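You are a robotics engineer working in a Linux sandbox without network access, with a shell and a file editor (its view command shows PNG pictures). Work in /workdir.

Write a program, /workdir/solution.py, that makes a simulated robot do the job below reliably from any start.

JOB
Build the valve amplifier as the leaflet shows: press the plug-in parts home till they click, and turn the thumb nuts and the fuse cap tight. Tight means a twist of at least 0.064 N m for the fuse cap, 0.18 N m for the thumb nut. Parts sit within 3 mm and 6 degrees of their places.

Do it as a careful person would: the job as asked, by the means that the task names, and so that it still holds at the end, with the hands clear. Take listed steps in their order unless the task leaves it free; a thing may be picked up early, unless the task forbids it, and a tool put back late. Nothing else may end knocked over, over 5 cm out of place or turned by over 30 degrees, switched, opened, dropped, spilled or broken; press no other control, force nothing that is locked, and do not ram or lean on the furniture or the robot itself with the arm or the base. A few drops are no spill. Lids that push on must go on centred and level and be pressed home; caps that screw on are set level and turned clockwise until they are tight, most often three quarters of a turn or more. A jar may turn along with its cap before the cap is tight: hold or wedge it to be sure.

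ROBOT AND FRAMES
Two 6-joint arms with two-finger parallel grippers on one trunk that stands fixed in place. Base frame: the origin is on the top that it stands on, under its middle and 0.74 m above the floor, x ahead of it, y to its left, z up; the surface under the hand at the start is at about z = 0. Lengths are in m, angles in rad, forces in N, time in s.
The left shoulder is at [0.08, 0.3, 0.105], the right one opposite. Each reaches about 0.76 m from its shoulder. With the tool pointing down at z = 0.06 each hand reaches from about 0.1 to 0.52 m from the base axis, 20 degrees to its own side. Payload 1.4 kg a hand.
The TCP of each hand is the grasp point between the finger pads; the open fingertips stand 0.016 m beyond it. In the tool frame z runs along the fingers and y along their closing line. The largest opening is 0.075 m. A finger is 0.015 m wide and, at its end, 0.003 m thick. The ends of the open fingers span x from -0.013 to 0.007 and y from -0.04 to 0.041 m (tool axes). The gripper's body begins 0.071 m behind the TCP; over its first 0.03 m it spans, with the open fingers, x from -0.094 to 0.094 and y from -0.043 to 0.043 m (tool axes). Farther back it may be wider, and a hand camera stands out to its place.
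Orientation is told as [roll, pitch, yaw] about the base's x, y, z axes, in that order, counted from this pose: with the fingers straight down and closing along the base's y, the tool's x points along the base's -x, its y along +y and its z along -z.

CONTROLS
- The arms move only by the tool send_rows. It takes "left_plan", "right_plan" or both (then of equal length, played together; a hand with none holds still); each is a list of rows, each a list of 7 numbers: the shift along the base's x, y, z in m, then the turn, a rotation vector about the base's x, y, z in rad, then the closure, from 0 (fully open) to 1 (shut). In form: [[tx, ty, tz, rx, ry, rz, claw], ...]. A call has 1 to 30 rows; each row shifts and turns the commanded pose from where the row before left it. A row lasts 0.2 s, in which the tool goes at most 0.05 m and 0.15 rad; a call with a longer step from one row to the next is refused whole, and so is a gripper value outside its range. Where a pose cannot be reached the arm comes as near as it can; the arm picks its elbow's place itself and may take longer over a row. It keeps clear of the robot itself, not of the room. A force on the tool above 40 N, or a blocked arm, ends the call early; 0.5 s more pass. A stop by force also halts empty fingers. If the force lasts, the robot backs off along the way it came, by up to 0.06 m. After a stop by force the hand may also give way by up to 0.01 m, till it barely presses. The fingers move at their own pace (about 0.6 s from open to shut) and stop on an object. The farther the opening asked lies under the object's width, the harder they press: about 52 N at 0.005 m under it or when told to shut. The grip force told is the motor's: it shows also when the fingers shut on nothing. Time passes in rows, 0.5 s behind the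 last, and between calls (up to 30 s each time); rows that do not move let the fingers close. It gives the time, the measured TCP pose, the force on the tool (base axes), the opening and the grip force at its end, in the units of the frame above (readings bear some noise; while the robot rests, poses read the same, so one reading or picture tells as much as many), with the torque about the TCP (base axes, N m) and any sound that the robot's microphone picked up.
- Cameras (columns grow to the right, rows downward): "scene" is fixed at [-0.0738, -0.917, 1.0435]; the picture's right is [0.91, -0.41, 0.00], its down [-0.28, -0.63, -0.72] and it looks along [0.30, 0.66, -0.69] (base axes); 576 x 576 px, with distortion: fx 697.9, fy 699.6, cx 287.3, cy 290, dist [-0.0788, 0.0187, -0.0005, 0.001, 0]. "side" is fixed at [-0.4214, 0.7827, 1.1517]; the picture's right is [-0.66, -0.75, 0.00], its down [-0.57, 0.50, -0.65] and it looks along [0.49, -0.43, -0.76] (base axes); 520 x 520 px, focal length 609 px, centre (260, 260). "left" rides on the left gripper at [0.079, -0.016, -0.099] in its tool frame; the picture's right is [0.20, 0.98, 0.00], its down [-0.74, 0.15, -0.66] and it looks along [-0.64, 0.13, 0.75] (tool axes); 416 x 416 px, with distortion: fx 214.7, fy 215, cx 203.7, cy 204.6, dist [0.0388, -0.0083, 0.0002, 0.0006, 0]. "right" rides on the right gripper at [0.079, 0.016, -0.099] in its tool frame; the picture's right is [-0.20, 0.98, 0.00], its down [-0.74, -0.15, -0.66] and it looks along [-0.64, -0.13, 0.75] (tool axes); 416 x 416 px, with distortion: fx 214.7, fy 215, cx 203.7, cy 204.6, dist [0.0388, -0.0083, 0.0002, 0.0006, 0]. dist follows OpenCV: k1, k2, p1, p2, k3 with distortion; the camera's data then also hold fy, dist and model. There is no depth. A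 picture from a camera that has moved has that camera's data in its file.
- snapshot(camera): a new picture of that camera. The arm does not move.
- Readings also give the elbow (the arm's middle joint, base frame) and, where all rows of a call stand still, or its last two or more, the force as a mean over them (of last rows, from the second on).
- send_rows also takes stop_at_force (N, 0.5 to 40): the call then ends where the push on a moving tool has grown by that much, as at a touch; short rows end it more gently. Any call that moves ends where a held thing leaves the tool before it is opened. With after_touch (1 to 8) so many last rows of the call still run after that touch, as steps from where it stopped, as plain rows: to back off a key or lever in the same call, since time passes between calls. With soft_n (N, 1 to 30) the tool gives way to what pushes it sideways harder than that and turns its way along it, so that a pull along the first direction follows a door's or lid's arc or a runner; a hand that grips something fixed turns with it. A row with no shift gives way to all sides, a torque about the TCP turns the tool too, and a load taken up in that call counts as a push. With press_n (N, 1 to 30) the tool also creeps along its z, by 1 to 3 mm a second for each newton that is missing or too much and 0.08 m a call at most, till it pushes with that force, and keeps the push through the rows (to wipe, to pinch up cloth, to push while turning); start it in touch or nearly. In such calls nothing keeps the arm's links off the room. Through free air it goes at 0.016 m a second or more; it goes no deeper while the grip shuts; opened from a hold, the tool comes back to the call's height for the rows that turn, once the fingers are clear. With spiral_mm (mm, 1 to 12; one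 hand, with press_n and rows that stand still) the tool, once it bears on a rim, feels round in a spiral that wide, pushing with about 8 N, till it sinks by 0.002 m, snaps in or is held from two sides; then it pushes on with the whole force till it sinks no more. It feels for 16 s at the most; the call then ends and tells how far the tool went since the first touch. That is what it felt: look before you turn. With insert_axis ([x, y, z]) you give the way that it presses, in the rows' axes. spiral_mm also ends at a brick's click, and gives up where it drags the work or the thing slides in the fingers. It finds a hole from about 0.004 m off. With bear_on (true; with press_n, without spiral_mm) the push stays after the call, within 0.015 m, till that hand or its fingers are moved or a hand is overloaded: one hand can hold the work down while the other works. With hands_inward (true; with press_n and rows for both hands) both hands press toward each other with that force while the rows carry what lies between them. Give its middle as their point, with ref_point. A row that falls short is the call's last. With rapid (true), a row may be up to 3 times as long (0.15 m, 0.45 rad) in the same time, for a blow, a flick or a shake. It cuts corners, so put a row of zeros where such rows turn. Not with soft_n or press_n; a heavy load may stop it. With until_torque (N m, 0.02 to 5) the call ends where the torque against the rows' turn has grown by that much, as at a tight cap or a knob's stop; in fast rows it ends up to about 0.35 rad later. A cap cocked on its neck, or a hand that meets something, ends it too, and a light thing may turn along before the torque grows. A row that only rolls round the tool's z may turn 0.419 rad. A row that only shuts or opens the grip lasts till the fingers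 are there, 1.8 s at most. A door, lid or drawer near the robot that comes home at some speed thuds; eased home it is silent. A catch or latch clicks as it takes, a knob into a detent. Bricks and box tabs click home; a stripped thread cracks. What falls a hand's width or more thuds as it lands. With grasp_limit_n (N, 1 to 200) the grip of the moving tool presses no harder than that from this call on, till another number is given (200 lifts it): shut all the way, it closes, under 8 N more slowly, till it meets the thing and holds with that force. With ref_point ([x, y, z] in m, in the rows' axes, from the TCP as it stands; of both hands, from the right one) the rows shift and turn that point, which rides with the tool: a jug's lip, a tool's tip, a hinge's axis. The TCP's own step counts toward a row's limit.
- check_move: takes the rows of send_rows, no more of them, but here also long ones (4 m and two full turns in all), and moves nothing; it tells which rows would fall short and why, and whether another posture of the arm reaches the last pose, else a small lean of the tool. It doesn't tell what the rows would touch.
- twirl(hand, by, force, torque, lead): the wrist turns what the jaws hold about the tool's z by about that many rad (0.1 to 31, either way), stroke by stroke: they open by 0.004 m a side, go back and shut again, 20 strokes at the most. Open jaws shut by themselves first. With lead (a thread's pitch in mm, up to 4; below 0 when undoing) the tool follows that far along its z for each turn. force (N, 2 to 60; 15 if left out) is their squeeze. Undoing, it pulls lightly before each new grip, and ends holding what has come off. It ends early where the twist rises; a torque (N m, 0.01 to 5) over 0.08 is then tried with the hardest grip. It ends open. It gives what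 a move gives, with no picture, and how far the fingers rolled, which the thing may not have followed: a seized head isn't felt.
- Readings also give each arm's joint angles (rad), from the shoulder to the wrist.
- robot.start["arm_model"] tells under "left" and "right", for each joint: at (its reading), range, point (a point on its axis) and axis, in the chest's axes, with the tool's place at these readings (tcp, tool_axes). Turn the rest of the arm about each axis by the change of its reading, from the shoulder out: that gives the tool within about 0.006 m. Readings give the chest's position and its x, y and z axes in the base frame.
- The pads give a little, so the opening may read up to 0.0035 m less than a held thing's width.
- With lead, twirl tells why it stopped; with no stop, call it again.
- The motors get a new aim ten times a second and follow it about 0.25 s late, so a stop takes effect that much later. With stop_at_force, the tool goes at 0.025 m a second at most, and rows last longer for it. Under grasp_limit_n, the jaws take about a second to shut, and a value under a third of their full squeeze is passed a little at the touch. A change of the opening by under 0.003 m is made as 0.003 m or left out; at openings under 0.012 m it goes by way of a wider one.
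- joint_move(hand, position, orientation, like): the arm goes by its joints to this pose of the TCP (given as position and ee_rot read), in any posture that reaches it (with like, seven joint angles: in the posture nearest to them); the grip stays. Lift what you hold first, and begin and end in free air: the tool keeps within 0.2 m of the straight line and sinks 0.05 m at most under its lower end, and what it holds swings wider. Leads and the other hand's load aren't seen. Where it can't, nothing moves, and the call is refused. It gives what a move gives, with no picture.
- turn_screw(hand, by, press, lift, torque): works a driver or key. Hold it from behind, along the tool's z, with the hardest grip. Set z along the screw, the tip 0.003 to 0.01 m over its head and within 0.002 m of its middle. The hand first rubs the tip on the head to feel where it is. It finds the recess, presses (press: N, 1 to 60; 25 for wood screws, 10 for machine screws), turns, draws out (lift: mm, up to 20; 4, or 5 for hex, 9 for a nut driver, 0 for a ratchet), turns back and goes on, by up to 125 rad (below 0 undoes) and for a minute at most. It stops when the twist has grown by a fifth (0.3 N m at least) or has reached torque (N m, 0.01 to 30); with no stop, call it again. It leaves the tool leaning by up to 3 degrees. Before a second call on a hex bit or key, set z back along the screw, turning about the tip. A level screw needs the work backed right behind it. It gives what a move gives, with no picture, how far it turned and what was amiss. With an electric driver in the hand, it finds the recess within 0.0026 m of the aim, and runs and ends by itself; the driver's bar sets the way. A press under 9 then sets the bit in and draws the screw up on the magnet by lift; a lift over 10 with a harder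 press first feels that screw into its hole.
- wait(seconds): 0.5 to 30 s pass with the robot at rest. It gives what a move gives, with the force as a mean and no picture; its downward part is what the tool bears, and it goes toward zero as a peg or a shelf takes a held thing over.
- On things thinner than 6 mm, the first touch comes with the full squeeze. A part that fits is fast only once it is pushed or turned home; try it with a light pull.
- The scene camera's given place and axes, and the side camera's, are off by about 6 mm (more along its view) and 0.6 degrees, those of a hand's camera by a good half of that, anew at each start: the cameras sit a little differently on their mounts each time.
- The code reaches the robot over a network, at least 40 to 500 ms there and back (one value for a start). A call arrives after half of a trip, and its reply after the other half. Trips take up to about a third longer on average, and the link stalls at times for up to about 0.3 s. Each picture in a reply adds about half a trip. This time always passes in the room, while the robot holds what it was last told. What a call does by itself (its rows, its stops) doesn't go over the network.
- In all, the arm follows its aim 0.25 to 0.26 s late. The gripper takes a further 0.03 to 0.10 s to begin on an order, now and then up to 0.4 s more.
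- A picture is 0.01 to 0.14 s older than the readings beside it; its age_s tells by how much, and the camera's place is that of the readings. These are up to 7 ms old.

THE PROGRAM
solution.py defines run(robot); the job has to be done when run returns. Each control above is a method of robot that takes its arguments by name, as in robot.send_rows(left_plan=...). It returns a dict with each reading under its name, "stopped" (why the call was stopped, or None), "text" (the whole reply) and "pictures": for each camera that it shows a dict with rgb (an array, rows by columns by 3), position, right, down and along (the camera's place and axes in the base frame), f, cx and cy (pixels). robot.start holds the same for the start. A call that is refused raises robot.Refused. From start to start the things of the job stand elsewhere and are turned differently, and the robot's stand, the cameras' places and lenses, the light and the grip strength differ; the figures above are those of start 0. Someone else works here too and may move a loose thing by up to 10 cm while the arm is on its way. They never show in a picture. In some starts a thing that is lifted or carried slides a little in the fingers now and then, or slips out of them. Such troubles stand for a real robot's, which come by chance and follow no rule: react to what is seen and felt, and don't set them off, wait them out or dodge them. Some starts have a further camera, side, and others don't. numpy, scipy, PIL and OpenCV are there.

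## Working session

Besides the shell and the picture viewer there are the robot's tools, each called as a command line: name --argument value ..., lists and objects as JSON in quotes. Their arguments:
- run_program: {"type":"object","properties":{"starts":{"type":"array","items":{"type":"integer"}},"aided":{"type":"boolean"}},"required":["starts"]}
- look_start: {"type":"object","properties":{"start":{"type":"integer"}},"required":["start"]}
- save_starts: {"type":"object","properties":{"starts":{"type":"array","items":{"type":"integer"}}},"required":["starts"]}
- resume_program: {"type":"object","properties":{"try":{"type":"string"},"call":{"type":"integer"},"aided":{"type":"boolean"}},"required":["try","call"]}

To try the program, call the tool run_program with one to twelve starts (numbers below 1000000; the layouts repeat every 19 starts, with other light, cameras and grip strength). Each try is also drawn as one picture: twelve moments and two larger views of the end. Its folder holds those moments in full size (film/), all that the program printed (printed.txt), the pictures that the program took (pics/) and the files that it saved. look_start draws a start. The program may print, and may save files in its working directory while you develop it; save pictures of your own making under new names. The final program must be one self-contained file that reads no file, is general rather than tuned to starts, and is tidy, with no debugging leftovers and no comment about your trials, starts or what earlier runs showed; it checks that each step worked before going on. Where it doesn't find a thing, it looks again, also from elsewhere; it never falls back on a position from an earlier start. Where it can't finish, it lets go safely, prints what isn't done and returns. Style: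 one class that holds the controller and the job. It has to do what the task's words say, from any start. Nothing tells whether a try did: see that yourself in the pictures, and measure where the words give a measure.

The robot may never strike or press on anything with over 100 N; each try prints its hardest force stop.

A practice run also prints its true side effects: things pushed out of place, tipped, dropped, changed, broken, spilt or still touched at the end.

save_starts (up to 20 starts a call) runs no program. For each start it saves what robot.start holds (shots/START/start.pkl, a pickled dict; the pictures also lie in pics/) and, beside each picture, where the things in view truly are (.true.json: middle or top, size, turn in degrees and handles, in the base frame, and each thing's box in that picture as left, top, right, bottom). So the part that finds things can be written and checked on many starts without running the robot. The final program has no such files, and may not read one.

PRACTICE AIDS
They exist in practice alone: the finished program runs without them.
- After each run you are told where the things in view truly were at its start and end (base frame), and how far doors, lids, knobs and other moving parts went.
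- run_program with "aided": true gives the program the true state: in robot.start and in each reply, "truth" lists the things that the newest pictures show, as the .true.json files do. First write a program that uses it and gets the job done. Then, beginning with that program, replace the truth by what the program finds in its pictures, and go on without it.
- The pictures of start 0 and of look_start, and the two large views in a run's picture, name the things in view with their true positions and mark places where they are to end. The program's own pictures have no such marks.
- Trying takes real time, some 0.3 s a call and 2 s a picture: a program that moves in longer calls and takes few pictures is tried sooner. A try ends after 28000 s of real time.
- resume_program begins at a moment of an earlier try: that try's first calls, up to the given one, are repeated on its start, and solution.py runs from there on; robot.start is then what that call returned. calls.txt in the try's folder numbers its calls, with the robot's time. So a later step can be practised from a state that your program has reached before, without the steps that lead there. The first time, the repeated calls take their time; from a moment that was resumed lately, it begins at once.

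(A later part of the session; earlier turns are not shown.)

```bash
cd /workdir; cat src/70_fit* src/80_job*; cat dev/x14.py
```

```text
    # ------------------------------------------------------------ fitting

    def sight(self, hand):
        """Looks, and trims the arm's place so that the chassis is where the camera sees it."""
        view, arm = self.look(hand), self.arms[hand]
        fit = fit_edges(self.chassis, [view], self.about(self.chassis), view.T, [.005] * 3 + [.0012] * 3, (5, 3, 2, 2))
        self.note("sight", hand, fit)
        if fit.share > .45:
            correction = self.chassis.T @ inverse(fit.T)
            arm.trim, view.T = correction @ arm.trim, correction @ view.T
            self.read(self.reply)
        return view

    def aim_at(self, hand, seat):
        """The tool's pose, nearest to its present one, that puts the held part at this pose."""
        arm = self.arms[hand]
        side = arm.load.T[:3, 0]
        if arm.load.kind == "guard":
            side = seat[:3, 0] * np.sign(seat[:3, 0] @ side)
        return along(seat[:3, 2], seat[:3, 3], side) @ inverse(arm.grip)

    def height(self, hand):
        """The height of the held part's foot, or of the empty hand's TCP."""
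        return (self.arms[hand].load.T if self.arms[hand].load else self.tool(hand))[2, 3]

    def bring(self, hand, place, whim):
        """Takes the held part to hover over its place, turned so that the hand has room all the way down; whim varies that turn."""
        arm = self.arms[hand]
        kind = arm.load.kind
        tools = place @ spins(kind, 90) @ inverse(arm.grip)
        rates, tools = self.rate_place(hand, kind, tools, slack=True), shift(z=PARTS[kind].over + .014) @ tools
        rates += .1 * abs(np.nan_to_num(self.reach(hand, tools)[:, 5])) + whim * self.random.random(len(rates))
        self.note("bring", kind, round(rates.min(), 1))
        if np.isinf(rates.min()):
            raise RuntimeError(f"the {hand} hand has no room at the {kind}'s place")
        self.park(OTHER[hand])
        self.travel(hand, self.reach(hand, tools[rates.argmin()]), rest=2)
        for hover in (.008, .004):
            self.check_load(hand, self.sight(hand))
            T = self.aim_at(hand, shift(z=PARTS[kind].over + hover) @ place)
            self.glide(hand, T, pace=.4, rest=1)
        self.settle(hand, T, arm.grip[2, 3], .5 * MM)

    def lower(self, hand, T, floor):
        """Lets the held part down till it bears on something or its foot is at floor, and gives its height.

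        T is the tool's pose with the foot at height zero.
        """
        goal = self.height(hand)
        while goal > floor and self.height(hand) < goal + 2.3 * MM:
            goal -= 2 * MM
            if not self.drive(hand, [self.reach_or_fail(hand, shift(z=goal) @ T)], pace=.15, rest=1, touch=True):
                break
        return self.height(hand)

    def rub(self, hand, place, ahead, sweep):
        """Slides the held part to and fro on what it bears on, lane by lane; tells whether it got lower."""
        arm, T, level = self.arms[hand], self.aim_at(hand, place), self.height(hand)
        across, pulls, give = np.cross(Z, ahead), [2., 2.], 1.6 * MM
        for count, lane in enumerate((0, .2, -.2, -.4, 0, .4, .6, .2, -.3, -.6, -.8, -.4, .4, .8, 1, -1)):
            spot = sweep * ((-1) ** count * (1 + count / 24) * ahead + lane * across)
            way = unit(spot - (arm.load.T - place)[:3, 3] * [1, 1, 0])
            self.bear(hand, pose(None, spot + level * Z) @ T, pulls[count % 2] * way - 10 * Z, pace=.2)
            end = (arm.load.T - place)[:3, 3]
            self.slid(count, pulls[count % 2], end @ ahead, end @ across, end[2] - level)
            pulls[count % 2] = np.clip(pulls[count % 2] + 300 * (spot - end) @ way, 0, 8)
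            if end[2] < level - give and not self.clicked:
                if self.slide_down(hand, place) < level - 2.5 * MM or self.is_down(hand):
                    return True
                give = level - end[2] + .6 * MM       # it was the arm that gave
            if self.clicked:
                return True
        return False

    def is_down(self, hand):
        return self.clicked or self.height(hand) < PARTS[self.arms[hand].load.kind].rest + .003

    def slide_down(self, hand, place):
        """Takes a part that has entered its place down till it bears on something, and gives its height."""
        T, spec = self.aim_at(hand, place), PARTS[self.arms[hand].load.kind]
        if spec.rest + .009 < self.height(hand) and spec.over == spec.entry:
            self.glide(hand, shift(z=spec.rest + .006) @ T, rest=1, stop_at_force=25)
        return self.lower(hand, T, spec.rest - .009)

    def feel_in(self, hand, place, sweep):
        """Sets the held part down beside the mouth of its place and works it in; tells whether it got down."""
        T, spec = self.aim_at(hand, place), PARTS[self.arms[hand].load.kind]
        ahead = unit(T[:3, 0] * [1, 1, 0])
        beside, deep = pose(None, -spec.sweep * ahead) @ T, spec.entry - (.009 if spec.glass else .0035)
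        self.glide(hand, shift(z=(spec.over if spec.glass else spec.entry) + .003) @ beside, pace=.3, rest=1)
        entered = self.lower(hand, beside, deep - .003) < deep
        self.trace(hand, "set down", place)
        if entered:
            self.slide_down(hand, place)
        for count, way in enumerate((ahead, np.cross(Z, ahead), -np.cross(Z, ahead), -ahead)):
            if (entered or count or self.clicked) and self.is_down(hand):
                return True
            if not self.rub(hand, place, way, sweep):
                return False
            self.trace(hand, "lower", place)
        return self.is_down(hand)

    def press(self, hand, T, forces, tip):
        """Bears down ever harder with the point tip beyond the TCP, till something clicks; T is the tool's pose at no height."""
        for force in forces:
            if not self.clicked and self.arms[hand].force[2] < 32:
                self.bear(hand, shift(z=self.tool(hand)[2, 3] - T[2, 3]) @ T, -force * Z, tip)
                self.trace(hand, "press %d" % force, T)
        return self.clicked

    def release(self, hand, place):
        """Eases off, lets the part go where it is, and lifts the hand clear of it."""
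        item = self.arms[hand].load
        self.drive(hand, [self.posture(hand)], pace=.3)
        item.T, item.fitted = along(Z, place[:3, 3] + PARTS[item.kind].seat * Z, item.T[:3, 0]), True
        self.let_go(hand, shift(z=clearing(item.kind)) @ self.tool(hand), .012)

    def withdraw(self, hand):
        """Eases off and lifts the held part out of its place."""
        self.drive(hand, [self.posture(hand)], pace=.3)
        rise = PARTS[self.arms[hand].load.kind].over + .012 - self.height(hand)
        self.glide(hand, shift(z=max(rise, .006)) @ self.tool(hand), pace=.3, rest=1)

    def insert(self, hand, place):
        """Puts the held part into its place, presses it home if it is a plug-in part, and lets it go."""
        arm = self.arms[hand]
        item, spec = arm.load, PARTS[arm.load.kind]
        for attempt in range(4):
            self.bring(hand, place, .3 * attempt)
            self.clicked = False
            down = self.feel_in(hand, place, spec.sweep * (1 + attempt / 4))
            self.trace(hand, "felt %s" % down, place)
            if spec.fix == "press" and (down or spec.glass):
                self.press(hand, self.aim_at(hand, place), (12, 18, 23, 28, 32, 36), inverse(self.tool(hand)) @ item.T[:, 3])
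            if self.clicked or (down and not spec.glass):
                return self.release(hand, place)
            self.withdraw(hand)
        raise RuntimeError(f"the {item.kind} does not go into its place")

    def push_home(self, item, place):
        """Presses with both fingertips on the top of a part that has not clicked yet."""
        spec, top = PARTS[item.kind], 2 * item.shape.middle[2]
        leans = np.array([0, -8, -15, 8, 16]) * DEG
        tools = (place @ turns()[:, None] @ np.array([grasp(spec.seat + top, lean, .016) for lean in leans])).reshape(-1, 4, 4)
        width = .5 * spec.width
        rates = [self.rate_lines(hand, shifts(Z, (-.004, .02)) @ tools[:, None], width, [item]) + np.tile(4 * abs(leans), 24) for hand in HANDS]
        if np.isinf(np.min(rates)):
            raise RuntimeError(f"no hand has room to press the {item.kind}")
        side, k = np.unravel_index(np.argmin(rates), np.shape(rates))
        hand, T = HANDS[side], tools[k]
        self.park(OTHER[hand])
        self.set_fingers(hand, width)
        self.travel(hand, self.reach(hand, shift(z=.02) @ T), rest=2)
        self.sight(hand)
        self.glide(hand, shift(z=.008) @ T, rest=1)
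        self.settle(hand, shift(z=.008) @ T, .016)
        self.lower(hand, shift(z=-T[2, 3]) @ T, T[2, 3] - .012)
        self.press(hand, T, (15, 21, 27, 32, 36, 40), [0, 0, .016, 1])
        self.drive(hand, [self.posture(hand)], pace=.3)
        self.glide(hand, shift(z=.02) @ T)
        if not self.clicked:
            raise RuntimeError(f"the {item.kind} does not click home")

    def plan_strokes(self, item, place):
        """The hand and its poses on the longest clear stroke clockwise round a nut or cap at height zero."""
        spec, best = PARTS[item.kind], Record(cost=np.inf)
        grasps, costs = top_grasps(item.kind)
        for hand, (held, cost) in itertools.product(HANDS, zip(grasps, costs)):
            tools = place @ turns(72)[::-1] @ held
            rates = self.rate_lines(hand, shifts(Z, (spec.seat, spec.seat + .008)) @ tools[:, None], spec.width + .012, [item])
            roll = self.reach(hand, shift(z=spec.seat) @ tools)[:, 5]
            good = (rates < 2) & (abs(np.roll(roll, -1) - roll) < .5)
            for first in np.nonzero(good & ~np.roll(good, 1))[0]:
                some = (first + np.arange(np.argmin(np.roll(good, -first)))) % 72
                total = 60 / len(some) + cost / 2 + rates[some].mean()
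                if total < best.cost:
                    best = Record(cost=total, hand=hand, tools=tools[some], lean=held)
        if np.isinf(best.cost):
            raise RuntimeError(f"no hand has room to turn the {item.kind}")
        return best

    def tighten(self, item, place):
        """Turns a nut or cap clockwise, stroke by stroke, till it has twice withstood more than the twist asked for."""
        spec, plan = PARTS[item.kind], self.plan_strokes(item, place)
        hand, arm, thread = plan.hand, self.arms[plan.hand], THREADS[item.kind]
        self.note("strokes", hand, (5 * len(plan.tools), tw(plan.lean)))
        self.park(OTHER[hand])
        arm.claw = 1 - (spec.width + .012) / OPEN
        self.travel(hand, self.reach(hand, self.righted(hand, shift(z=spec.rest + .022) @ plan.tools[0])), rest=2)
        self.sight(hand)
        self.close_in(hand, shift(z=spec.rest) @ plan.tools[0])
        turned, stops = 0., 0
        while True:
            tools = shift(z=max(spec.rest - turned / (2 * np.pi) * thread.pitch, spec.seat)) @ plan.tools
            self.set_fingers(hand, 0, grasp_limit_n=thread.squeeze)
            if abs(arm.width - spec.width) > .003:
                self.set_fingers(hand, spec.width + .012)
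                raise RuntimeError(f"the {hand} hand misses the {item.kind} that it is to turn")
            done = self.drive(hand, self.reach(hand, tools[1:]), pace=.5 if stops else 1, touch=True, until_torque=thread.torque)
            steps = int(np.argmax(tools[:, :3, 0] @ self.tool(hand)[:3, 0]))
            self.stroke(hand, item, done, steps * 5, tools[steps])
            turned, stops = turned + steps * 5 * DEG, 0 if done else 1 + stops * (steps < 9)
            self.drive(hand, [self.reach(hand, tools[steps])], pace=.5)
            self.set_fingers(hand, spec.width + .012)
            if stops == 2 or turned > 2 * np.pi * ((spec.rest - spec.seat) / thread.pitch + 4):
                break
            self.drive(hand, self.reach(hand, tools[steps::-1]), rest=1)
            self.settle(hand, tools[0], tries=1)
        self.glide(hand, self.righted(hand, shift(z=spec.rest + .022) @ plan.tools[steps]))
        if stops < 2:
            raise RuntimeError(f"the {item.kind} does not get tight")

    # ------------------------------------------------------------ the job

    def do_step(self, kind, number):
        """Fits one part; where an earlier attempt has got it into its place, only makes it fast."""
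        place = self.chassis.T @ shift(*PARTS[kind].places[number])
        item = self.fitted.get((kind, number))
        if item is None:
            hand = self.fetch(kind, place)
            item = self.arms[hand].load
            self.insert(hand, place)
            self.fitted[kind, number] = item
        if PARTS[kind].fix == "screw":
            self.tighten(item, place)
        elif PARTS[kind].fix == "press" and not self.clicked:
            self.push_home(item, place)

    def free_hands(self):
        """Brings both arms back from whatever they were at: empty fingers draw back, and a held part is set down."""
        self.reply = self.read(self.robot.wait(seconds=1))
        for hand, arm in self.arms.items():
            if not self.holds(hand):
                arm.load = None
                if arm.claw == 1:
                    self.set_fingers(hand, min(arm.width + .014, OPEN))
                back = self.reach(hand, self.tool(hand) @ shifts(-Z, (.015, .03)))
                if not self.is_clear(hand, [self.posture(hand)], .02) and joint_margin(back).min() > 0:
                    self.drive(hand, back, pace=.5)
        for hand, arm in self.arms.items():
            if arm.load:
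                self.park(OTHER[hand])
                self.set_down(hand)

    def recover(self):
        """Frees the hands, and looks for the part that they were at."""
        self.free_hands()
        if self.in_work is not None and not self.in_work.fitted:
            self.search(self.in_work)
        self.in_work = None

    def persist(self, action, *arguments, attempts=10):
        """Tries something again and again, with a recovery after each failure."""
        for attempt in range(attempts):
            try:
                if attempt:
                    self.recover()
                return action(*arguments)
            except Exception as trouble:
                self.note("TROUBLE", "", trouble)
                print(f"Trouble: {trouble}.")
        raise RuntimeError("too many failures")

    def run(self):
        steps = list(STEPS)
        try:
            for action in (self.find_chassis, self.calibrate, self.survey):
                self.persist(action)
            while steps:
                self.persist(self.do_step, *steps[0])
                steps.pop(0)
        except RuntimeError:
            print("Not done:", ", ".join(f"{kind} {number + 1}" for kind, number in steps))
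        for action, arguments in ((self.free_hands, ()), (self.park, ("left",)), (self.park, ("right",))):
            try:
                action(*arguments)
            except Exception as trouble:
                print(f"Trouble: {trouble}.")


def run(robot):
    Builder(robot).run()

_step=Builder.do_step
def do_step(b,kind,k):
    log('=====',kind,k,'t',b.robot.last.get('t') or b.reply['t']); b.tag=kind
    if not os.path.exists('state_%s%d.pkl'%(kind.replace(' ',''),k)): b.checkpoint('%s%d'%(kind.replace(' ',''),k))
    _step(b,kind,k)
    if hasattr(b,'F'): tr(b,min(HANDS,key=lambda h:np.linalg.norm(b.tool(h)[:3,3]-centre(b.fitted[kind,k]))),b.fitted[kind,k])
_survey=Builder.survey
def survey(b):
    first=not hasattr(b,'surveyed'); b.surveyed=1; b.tag='survey'
    if first: setF(b,b.robot)
    _survey(b); log('SURVEY',{k:b.surplus(k) for k in PARTS if b.surplus(k)})
    if first: b.checkpoint('survey')
Dev.do_step=do_step; Dev.survey=survey
def job(b): b.run(); print('fitted',len(b.fitted))
def run(robot): guarded(Dev(robot), job)
```

```bash
cd /workdir; cat dev/devlib.py dev/xlib.py; cat dev/m1.sh; cat dev/ed.py
```

```text
# ======== development only
import pickle, time, json
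np.set_printoptions(precision=1, suppress=True, linewidth=200)
class Spy:
    def __init__(s, robot):
        s._r = robot; s.Refused=getattr(robot,'Refused',KeyError); s.start = robot.start; s.calls = []; s.n = 0; s.last = robot.start; s.f = open('calls_log.txt', 'w')
    def __getattr__(s, name):
        f = getattr(s._r, name)
        def g(**kw):
            o = f(**kw); s.n += 1; s.last = o
            opts = {k: (v if not k.endswith('_plan') else len(v)) for k, v in kw.items()}
            extra = [l for l in o.get('text', '').split('\n') if not l.startswith(('left', 'right', 'chest', 't:'))]
            odd=[l for l in extra if name!='snapshot' and not l.startswith(('stops so far','heard: snap')) and 'torque grew' not in l and l.strip()]
            if odd: log('   TEXT n',s.n,name,str(odd)[:300])
            print(s.n, 't=%s' % o.get('t'), name, opts, o.get('stopped'), extra if name != 'snapshot' else '', file=s.f, flush=True)
            return o
        return g
LOG = open('log.txt', 'w')
def log(*a): print(*a, file=LOG, flush=True)
def mm(T): return (np.asarray(T)[:3, 3] * 1e3).round(1)
def tw(T): d = to_twist(T); return np.r_[d[:3] / DEG, d[3:] * 1e3].round(1)
class Stream:
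    def __init__(s, name): s.f = open(name, 'wb'); s.n = 0
    def append(s, d): pickle.dump(d, s.f); s.f.flush(); s.n += 1
    def __len__(s): return s.n
class Dev(Builder):
    reply = None
    def __init__(s, robot):
        s.views = Stream('views.pkl'); s.lags = []; s.truth = robot.start.get('truth'); s.tag = ''
        super().__init__(Spy(robot)); s.reply = robot.start
    def look(s, camera):
        v = super().look(camera); o = s.robot.last; s.truth = o.get('truth')
        s.views.append(dict(tag=s.tag, n=s.robot.n, camera=camera, rgb=o['pictures'][camera]['rgb'], lens=vars(v.lens), T=v.T, mat=v.mat, mask=np.packbits(v.mask), truth=s.truth,
                            arms={h: dict(motor=a.motor, way=a.way, width=a.width, tool=s.tool(h), grip=a.grip, load=a.load and a.load.kind, mount=a.model.mount) for h, a in s.arms.items()},
                            things=[(t.kind, t.T) for t in s.things]))
        return v
    def drive(s, hand, *legs, **kw):
        a = s.arms[hand]; m0, w0 = a.motor, a.way; r = super().drive(hand, *legs, **kw)
        s.lags.append(dict(hand=hand, m0=m0, w0=w0, m1=a.motor, w1=a.way, done=r, n=s.robot.n, err=legs[-1][-1] - s.posture(hand), load=a.load and a.load.kind, F=a.force, M=a.torque, kw=kw)); return r
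    def save(s):
        pickle.dump(dict(lags=s.lags), open('dev.pkl', 'wb'))
    def state(s):
        return dict(arms={h: {**vars(a), 'model': vars(a.model), 'load': [id(t) for t in s.things].index(id(a.load)) if a.load else None} for h, a in s.arms.items()},
                    things=[{k: v for k, v in vars(t).items() if k not in ('shape','rivals')} for t in s.things], fitted={k:[id(t) for t in s.things].index(id(v)) for k,v in s.fitted.items()}, cameras=s.cameras, mats=s.mats, lenses={k: vars(l) for k, l in s.lenses.items()})
    def checkpoint(s, name):
        pickle.dump(s.state(), open(f'state_{name}.pkl', 'wb')); log('CHECKPOINT', name, 'call', s.robot.n)
    def restore(s, path):
        d = pickle.load(open(path, 'rb')); s.things = [Record(**{'fitted':False,'known_end':False,'gain':0,'rivals':[],**t}, shape=SHAPES[t['kind']]) for t in d['things']]; s.cameras = d['cameras']; s.lenses = {k: Record(**l) for k, l in d['lenses'].items()}
        s.chassis = [t for t in s.things if t.kind == 'chassis'][0]; s.room = [t for t in s.things if t.kind == 'room'][0]; s.mats = d.get('mats', s.mats)
        s.fitted={k:s.things[i] for k,i in d.get('fitted',{}).items()}
        for h, a in d['arms'].items():
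            s.arms[h] = Record(**{**a, 'model': Record(**a['model']), 'load': None if a['load'] is None else s.things[a['load']]})
def guarded(b, f):
    import traceback
    t = time.time()
    try: f(b)
    except Exception: traceback.print_exc(); log(traceback.format_exc())
    finally: b.save(); print('wall %.0f cpu %.0f calls %d pics %d' % (time.time() - t, time.process_time(), b.robot.n, len(b.views)))
def _note(s, what, kind, fit):
    if what=='blob': return log('  blob', kind.grid[kind.cells].mean(0)[:2]*1e3, int(kind.area*1e6), fit and (fit.kind, int(fit.gain), round(fit.density,2), round(float(fit.T[2,2]))))
    if what=='TROUBLE':
        import traceback; return log('TROUBLE n',s.robot.n,fit,[f.name for f in traceback.extract_tb(fit.__traceback__)][1:])
    if not hasattr(fit,'motion'): return log('  ', what, kind, fit)
    log('  ', what, kind, tw(fit.motion), '%.2f' % fit.share, fit.count)
def _trace(s, hand, what, place, peek=False):
    a = s.arms[hand]; r = s.reply; t = None
    if not a.load: return log(what,'n',s.robot.n,'z %.1f'%(s.height(hand)*1e3),'F',a.force,'clicked',s.clicked)
    if what.startswith('press'): place=s.place
    s.place=place
    if peek and a.load and s.truth is not None and hasattr(s, 'F'):
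        if s.robot.last.get('truth') is None or 'pictures' not in s.robot.last or not s.robot.last['pictures']: s.look(hand)
        t = truth_of(s, a.load.kind, centre(a.load))
    p = apply(inverse(s.chassis.T), place[:3, 3]) * [1, 1, 0] * 1e3
    log(what, 'n', s.robot.n, 'mid', apply(inverse(s.chassis.T), centre(a.load)) * 1e3 - p if a.load else '', 'TR', t and (t[1] - p, t[5], t[7]), 'F', a.force, 'M', np.round(a.torque * 100), 'w %.1f' % (a.width * 1e3),
        [l[:200] for l in r['text'].split('\n') if not l.startswith(('left', 'right', 'chest', 't:'))] or '')
Dev.note = _note; Dev.trace = _trace
def _slid(s, count, pull, x, y, z): print('[%.1fN %.1f %.1f %.1f]' % (pull, x * 1e3, y * 1e3, z * 1e3), end='', file=LOG, flush=True)
Dev.slid = _slid
def _stroke(s, hand, item, done, deg, T):
    a=s.arms[hand]; r=s.reply; log('   stroke',deg,'done',done,'err',tw(inverse(T)@s.tool(hand)),'F',a.force,'M',np.round(a.torque*100),'w %.1f'%(a.width*1e3),r['stopped'] or '',[l for l in r['text'].split('\n') if l.startswith('heard')] or '')
Dev.stroke=_stroke
NAMES={'ceramic fuse':'fuse','output transformer':'transformer','valve guard':'guard','rectifier valve':'rectifier','screening can':'can','fluted knob':'knob','thumb nut':'nut'}
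def truth_things(b,start):
    tr=json.load(open(f'/workdir/shots/{start}/pics/000_scene.true.json'))['things']; c=tr[0]
    F=b.chassis.T@inverse(planar(*c['centre'][:2],c['yaw']*DEG)); b.F=F; out=[]
    for t in tr[1:]:
        k=NAMES.get(t['name'],t['name']); s=SHAPES[k]
        T=pose(None,t['centre'])@turn(Z,t['yaw']*DEG)
        if t['tilt']>45: T=T@turn(Y,np.pi/2)
        out.append(thing(k,F@T@shift(*-s.middle)))
    return out
def truth_of(b,kind,near):
    L=[t for t in (b.truth or []) if NAMES.get(t['name'],t['name'])==kind]
    if not L: return None
    t=min(L,key=lambda t:np.linalg.norm(apply(b.F,t['centre'])-near)); c=b.truth[0]
    C=inverse(planar(*c['centre'][:2],c['yaw']*DEG)) if 'chassis' in c['name'] else inverse(b.chassis.T)@b.F
    return 'truth in chassis',apply(C,t['centre'])*1e3,'world',apply(b.F,t['centre'])*1e3,'tilt',t['tilt'],'yaw',t['yaw'],t.get('foot_top_z')
def rolls(T,h,n=24,tilts=(0,)):
    return np.array([T@turn(Z,a)@shift(z=h)@turn(Y,t*DEG)@DOWN for t in tilts for a in np.arange(n)*2*np.pi/n])
def choose(b,hand,poses,lift,width,skip,rollpref=0):
    steps=np.array([[shift(z=z)@T for z in np.linspace(.005,lift,4)] for T in poses]); q=b.reach(hand,steps)
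    gap=b.clearance(hand,q,b.surroundings(skip),width,None,b.balls(OTHER[hand])).min(1)
    sc=np.minimum(gap,.012)+.004*np.minimum(joint_margin(q).min(1),.2)-.001*abs(np.nan_to_num(q[:,0,5])-rollpref)
    k=int(np.argmax(sc))
    if gap[k]<.001: raise RuntimeError('no grasp')
    return poses[k]
def st(b,hand,tag,T=None):
    a=b.arms[hand]; r=b.reply
    log(tag,'n',b.robot.n,'tool',mm(inverse(b.chassis.T)@b.tool(hand)) if T is None else ('err',tw(inverse(T)@b.tool(hand))),'F',a.force,'M',np.round(a.torque*100),'w %.1f'%(a.width*1e3),'g',r[hand+'_grip_force'],
        [l[:250] for l in r['text'].split('\n') if not l.startswith(('left','right','chest','t:'))] or '')
def pick_up(b,hand,it,h,force,lift=.06,w=None):
    b.tag='pick '+it.kind; w=w or min(OPEN,2*it.shape.half[0]+.025)
    G=choose(b,hand,rolls(it.T,h),lift,w,[it]); b.arms[hand].claw=1-w/OPEN
    b.travel(hand,b.reach(hand,shift(z=lift)@G),rest=2); v=b.look(hand)
    f=fit_edges(it,[v],b.about(it),it.T,[0,0,0,.005,.005,.001],(10,6,3,2)); log('fit',it.kind,tw(f.motion),'%.2f'%f.share,f.count)
    G=f.T@inverse(it.T)@G; it.T=f.T
    b.glide(hand,G,rest=1); st(b,hand,'at',G); b.settle(hand,G); st(b,hand,'settled',G); b.look(hand)
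    b.set_fingers(hand,0,grasp_limit_n=force); st(b,hand,'shut',G); a=b.arms[hand]; a.load=it; a.grip=inverse(b.tool(hand))@it.T; log('grip',tw(a.grip@inverse(DOWN@shift(z=-h))))
    a.grip=DOWN@shift(z=-h); b.glide(hand,shift(z=lift)@G,rest=2); st(b,hand,'lifted'); in_hand(b,hand)
    if b.reply['stopped']: raise RuntimeError('lost')
def in_hand(b,hand,v=None):
    a=b.arms[hand]; v=v or b.look(hand); T=b.tool(hand)
    f=fit_edges(a.load,[v],b.about(a.load),T,[.01,.03,0,.002,.001,.001],(8,5,3,2)); log('in hand',tw(f.motion),'%.2f'%f.share,f.count,'model',apply(inverse(b.chassis.T),centre(a.load))*1e3,'world',centre(a.load)*1e3,truth_of(b,a.load.kind,centre(a.load)))
    return f
def sight(b,hand):
    v=b.look(hand); f=fit_edges(b.chassis,[v],b.about(b.chassis),v.T,[.01]*3+[.002]*3,(5,3,2,2)); a=b.arms[hand]
    M=b.chassis.T@inverse(f.T); T=b.tool(hand); log('sight',tw(inverse(T)@M@T),'%.2f'%f.share,f.count); a.trim=M@a.trim; v.T=M@v.T; b.read(b.reply); return v
def hover(b,hand,S,up,rollpref=0):
    a=b.arms[hand]; it=a.load; b.tag='place '+it.kind; h=a.grip[2,3]
    G=choose(b,hand,rolls(S,h),up,a.width+.012,[it],rollpref); b.travel(hand,b.reach(hand,shift(z=up+.008)@G)); b.glide(hand,shift(z=up)@G,rest=2)
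    in_hand(b,hand,sight(b,hand)); b.settle(hand,shift(z=up)@G); st(b,hand,'hover',shift(z=up)@G); return G
def let_go(b,hand,up=.035):
    a=b.arms[hand]; it=a.load; b.set_fingers(hand,min(OPEN,a.width+.014)); a.load=None; st(b,hand,'opened')
    T=shift(z=up)@b.tool(hand); b.glide(hand,T,rest=2); st(b,hand,'away',T); b.look(hand); log(truth_of(b,it.kind,centre(it))); a.trim=np.eye(4)
def find(b,kind,k=0): return [t for t in b.things if t.kind==kind][k]
def spot(b,x,y,z): return b.chassis.T@shift(x*MM,y*MM,z*MM)
def lying_truth(b,start):
    P=truth_things(b,start)
    for t in P:
        if abs(t.T[2,2])<.5:
            c=centre(t); ax=t.T[:3,2]
            if 'valve' in t.kind: ax=-t.T[:3,1]
            if t.kind=='capacitor': ax=-ax
            t.T=along(ax,c,Z)@shift(*-t.shape.middle)
    return P
def near(b,kind,x,y): return min([t for t in b.things if t.kind==kind],key=lambda t:np.hypot(*(centre(t)[:2]-[x,y])))
def place_of(b,kind,k): return b.chassis.T@shift(*PARTS[kind].places[k])

def setup16(b):
    b.restore('/workdir/runs/006_start16/state_cal.pkl'); b.things+=lying_truth(b,16)
    b.things+=[thing('leaflet',shift(.58,-.07,0)@turn(Y,.4)),thing('rack',planar(.3475,.245,np.pi/2))]
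def scan(b,h,P,span=4,step=.8):
    a=b.arms[h]; K=PARTS[a.load.kind]; b.check_load(h,b.sight(h)); b.glide(h,b.aim_at(h,shift(z=K.entry+.004)@P),rest=1); b.check_load(h,b.sight(h)); b.trace(h,'above',P)
    T0=b.aim_at(h,shift(z=K.entry+.004)@P); c=np.zeros(3); last=None
    for ax in (0,1):
        u=unit(T0[:3,ax]*[1,1,0]); res=[]; good=[]
        for d in np.arange(-span,span+.01,step):
            T=shift(*(c+u*d*MM))@T0; b.glide(h,T,rest=1); b.settle(h,T,a.grip[2,3],.4*MM,1); p0=(a.load.T-P)[:3,3]
            b.glide(h,shift(z=-.008)@b.tool(h),pace=.15,rest=1,touch=True); p=(a.load.T-P)[:3,3]; dz=(b.height(h)-K.entry)*1e3
            res.append('%.1f,%.1f:%.1f'%(p0@u*1e3,p0@np.cross(Z,u)*1e3,dz)); good.append((dz,p0@u))
            b.glide(h,shift(z=K.entry+.004-b.height(h))@b.tool(h))
        log('scan',ax,' '.join(res)); g=np.array(good); m=g[:,0]<g[:,0].min()+1.2; c=c+u*g[m,1].mean()
    T=shift(*c)@T0; b.glide(h,T,rest=1); b.settle(h,T,a.grip[2,3],.4*MM,2); b.look(h); b.trace(h,'best',P)
def press_test(b,h,P,zs=(3,1,-2,-5,-8,-11)):
    a=b.arms[h]; it=a.load; K=PARTS[it.kind]; T=shift(z=-b.height(h))@b.tool(h)
    for z in zs:
        ok=b.glide(h,shift(z=K.seat+z*MM)@T,pace=.2,rest=2,touch=True); b.trace(h,'press %.0f'%z,P)
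        if not ok or 'heard' in b.reply['text']: break
    b.glide(h,shift(z=b.height(h))@T,rest=1); b.let_go(h,shift(z=.05)@b.tool(h)); b.look(h); log(truth_of(b,it.kind,centre(it))); a.trim=np.eye(4)
def sweep(b,h,G,a0,a1,z0,z1,**kw):
    n=int(abs(a1-a0)/.15)+1
    P=np.array([shift(z=z0+(z1-z0)*k/n)@G@turn(Z,a0+(a1-a0)*k/n) for k in range(1,n+1)]); q=b.reach(h,P); assert (joint_margin(q-b.arms[h].model.zero)>0).all(),q
    r=b.drive(h,q,**kw); return r
def tr(b,h,it): b.look(h); t=truth_of(b,it.kind,centre(it)); log('   ',t and (t[1],t[5],t[7],t[8]))
import os
def start_no(): 
    c=os.getcwd(); return int(c.split('start')[-1]) if 'start' in c else int(os.environ.get('ST',0))
def setF(b,robot):
    c=(robot.start.get('truth') or [None])[0]
    if c: b.F=b.chassis.T@inverse(planar(*c['centre'][:2],c['yaw']*DEG))
def step(b,kind,k):
    log('=====',kind,k,'t',b.reply['t']); b.tag=kind; b.checkpoint('%s%d'%(kind.replace(' ',''),k))
    try: b.do_step(kind,k)
    except RuntimeError as e:
        log('TROUBLE',e); print(kind,k,e)
        if 'where it was' not in str(e): raise
        b.do_step(kind,k)
    if hasattr(b,'F'): tr(b,min(HANDS,key=lambda h:np.linalg.norm(b.tool(h)[:3,3]-centre(b.fitted[kind,k]))),b.fitted[kind,k])
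cd /workdir; cp solution.py /tmp/sol_mock.py; A=(); B=(); i=0; for s in "$@"; do if (( i%2 )); then B+=($s); else A+=($s); fi; i=$((i+1)); done
export OMP_NUM_THREADS=1 OPENBLAS_NUM_THREADS=1 SOL=/tmp/sol_mock.py
python3 dev/m1.py "${A[@]}" > /tmp/o1 2>&1 & python3 dev/m1.py "${B[@]}" > /tmp/o2 2>&1; wait; cat /tmp/o1 /tmp/o2 | sort -n
import sys
def sub(f,a,b,n=1):
    p='/workdir/src/'+f if not f.startswith(('/','dev')) else f; s=open(p).read()
    assert s.count(a)>=1,(f,a[:60]); assert n==0 or s.count(a)==n,(f,a[:60],s.count(a))
    open(p,'w').write(s.replace(a,b))
def between(f,start,end,new):
    p='/workdir/src/'+f; s=open(p).read(); i=s.index(start); j=s.index(end,i+1) if end else len(s)
    open(p,'w').write(s[:i]+new+s[j:])
```

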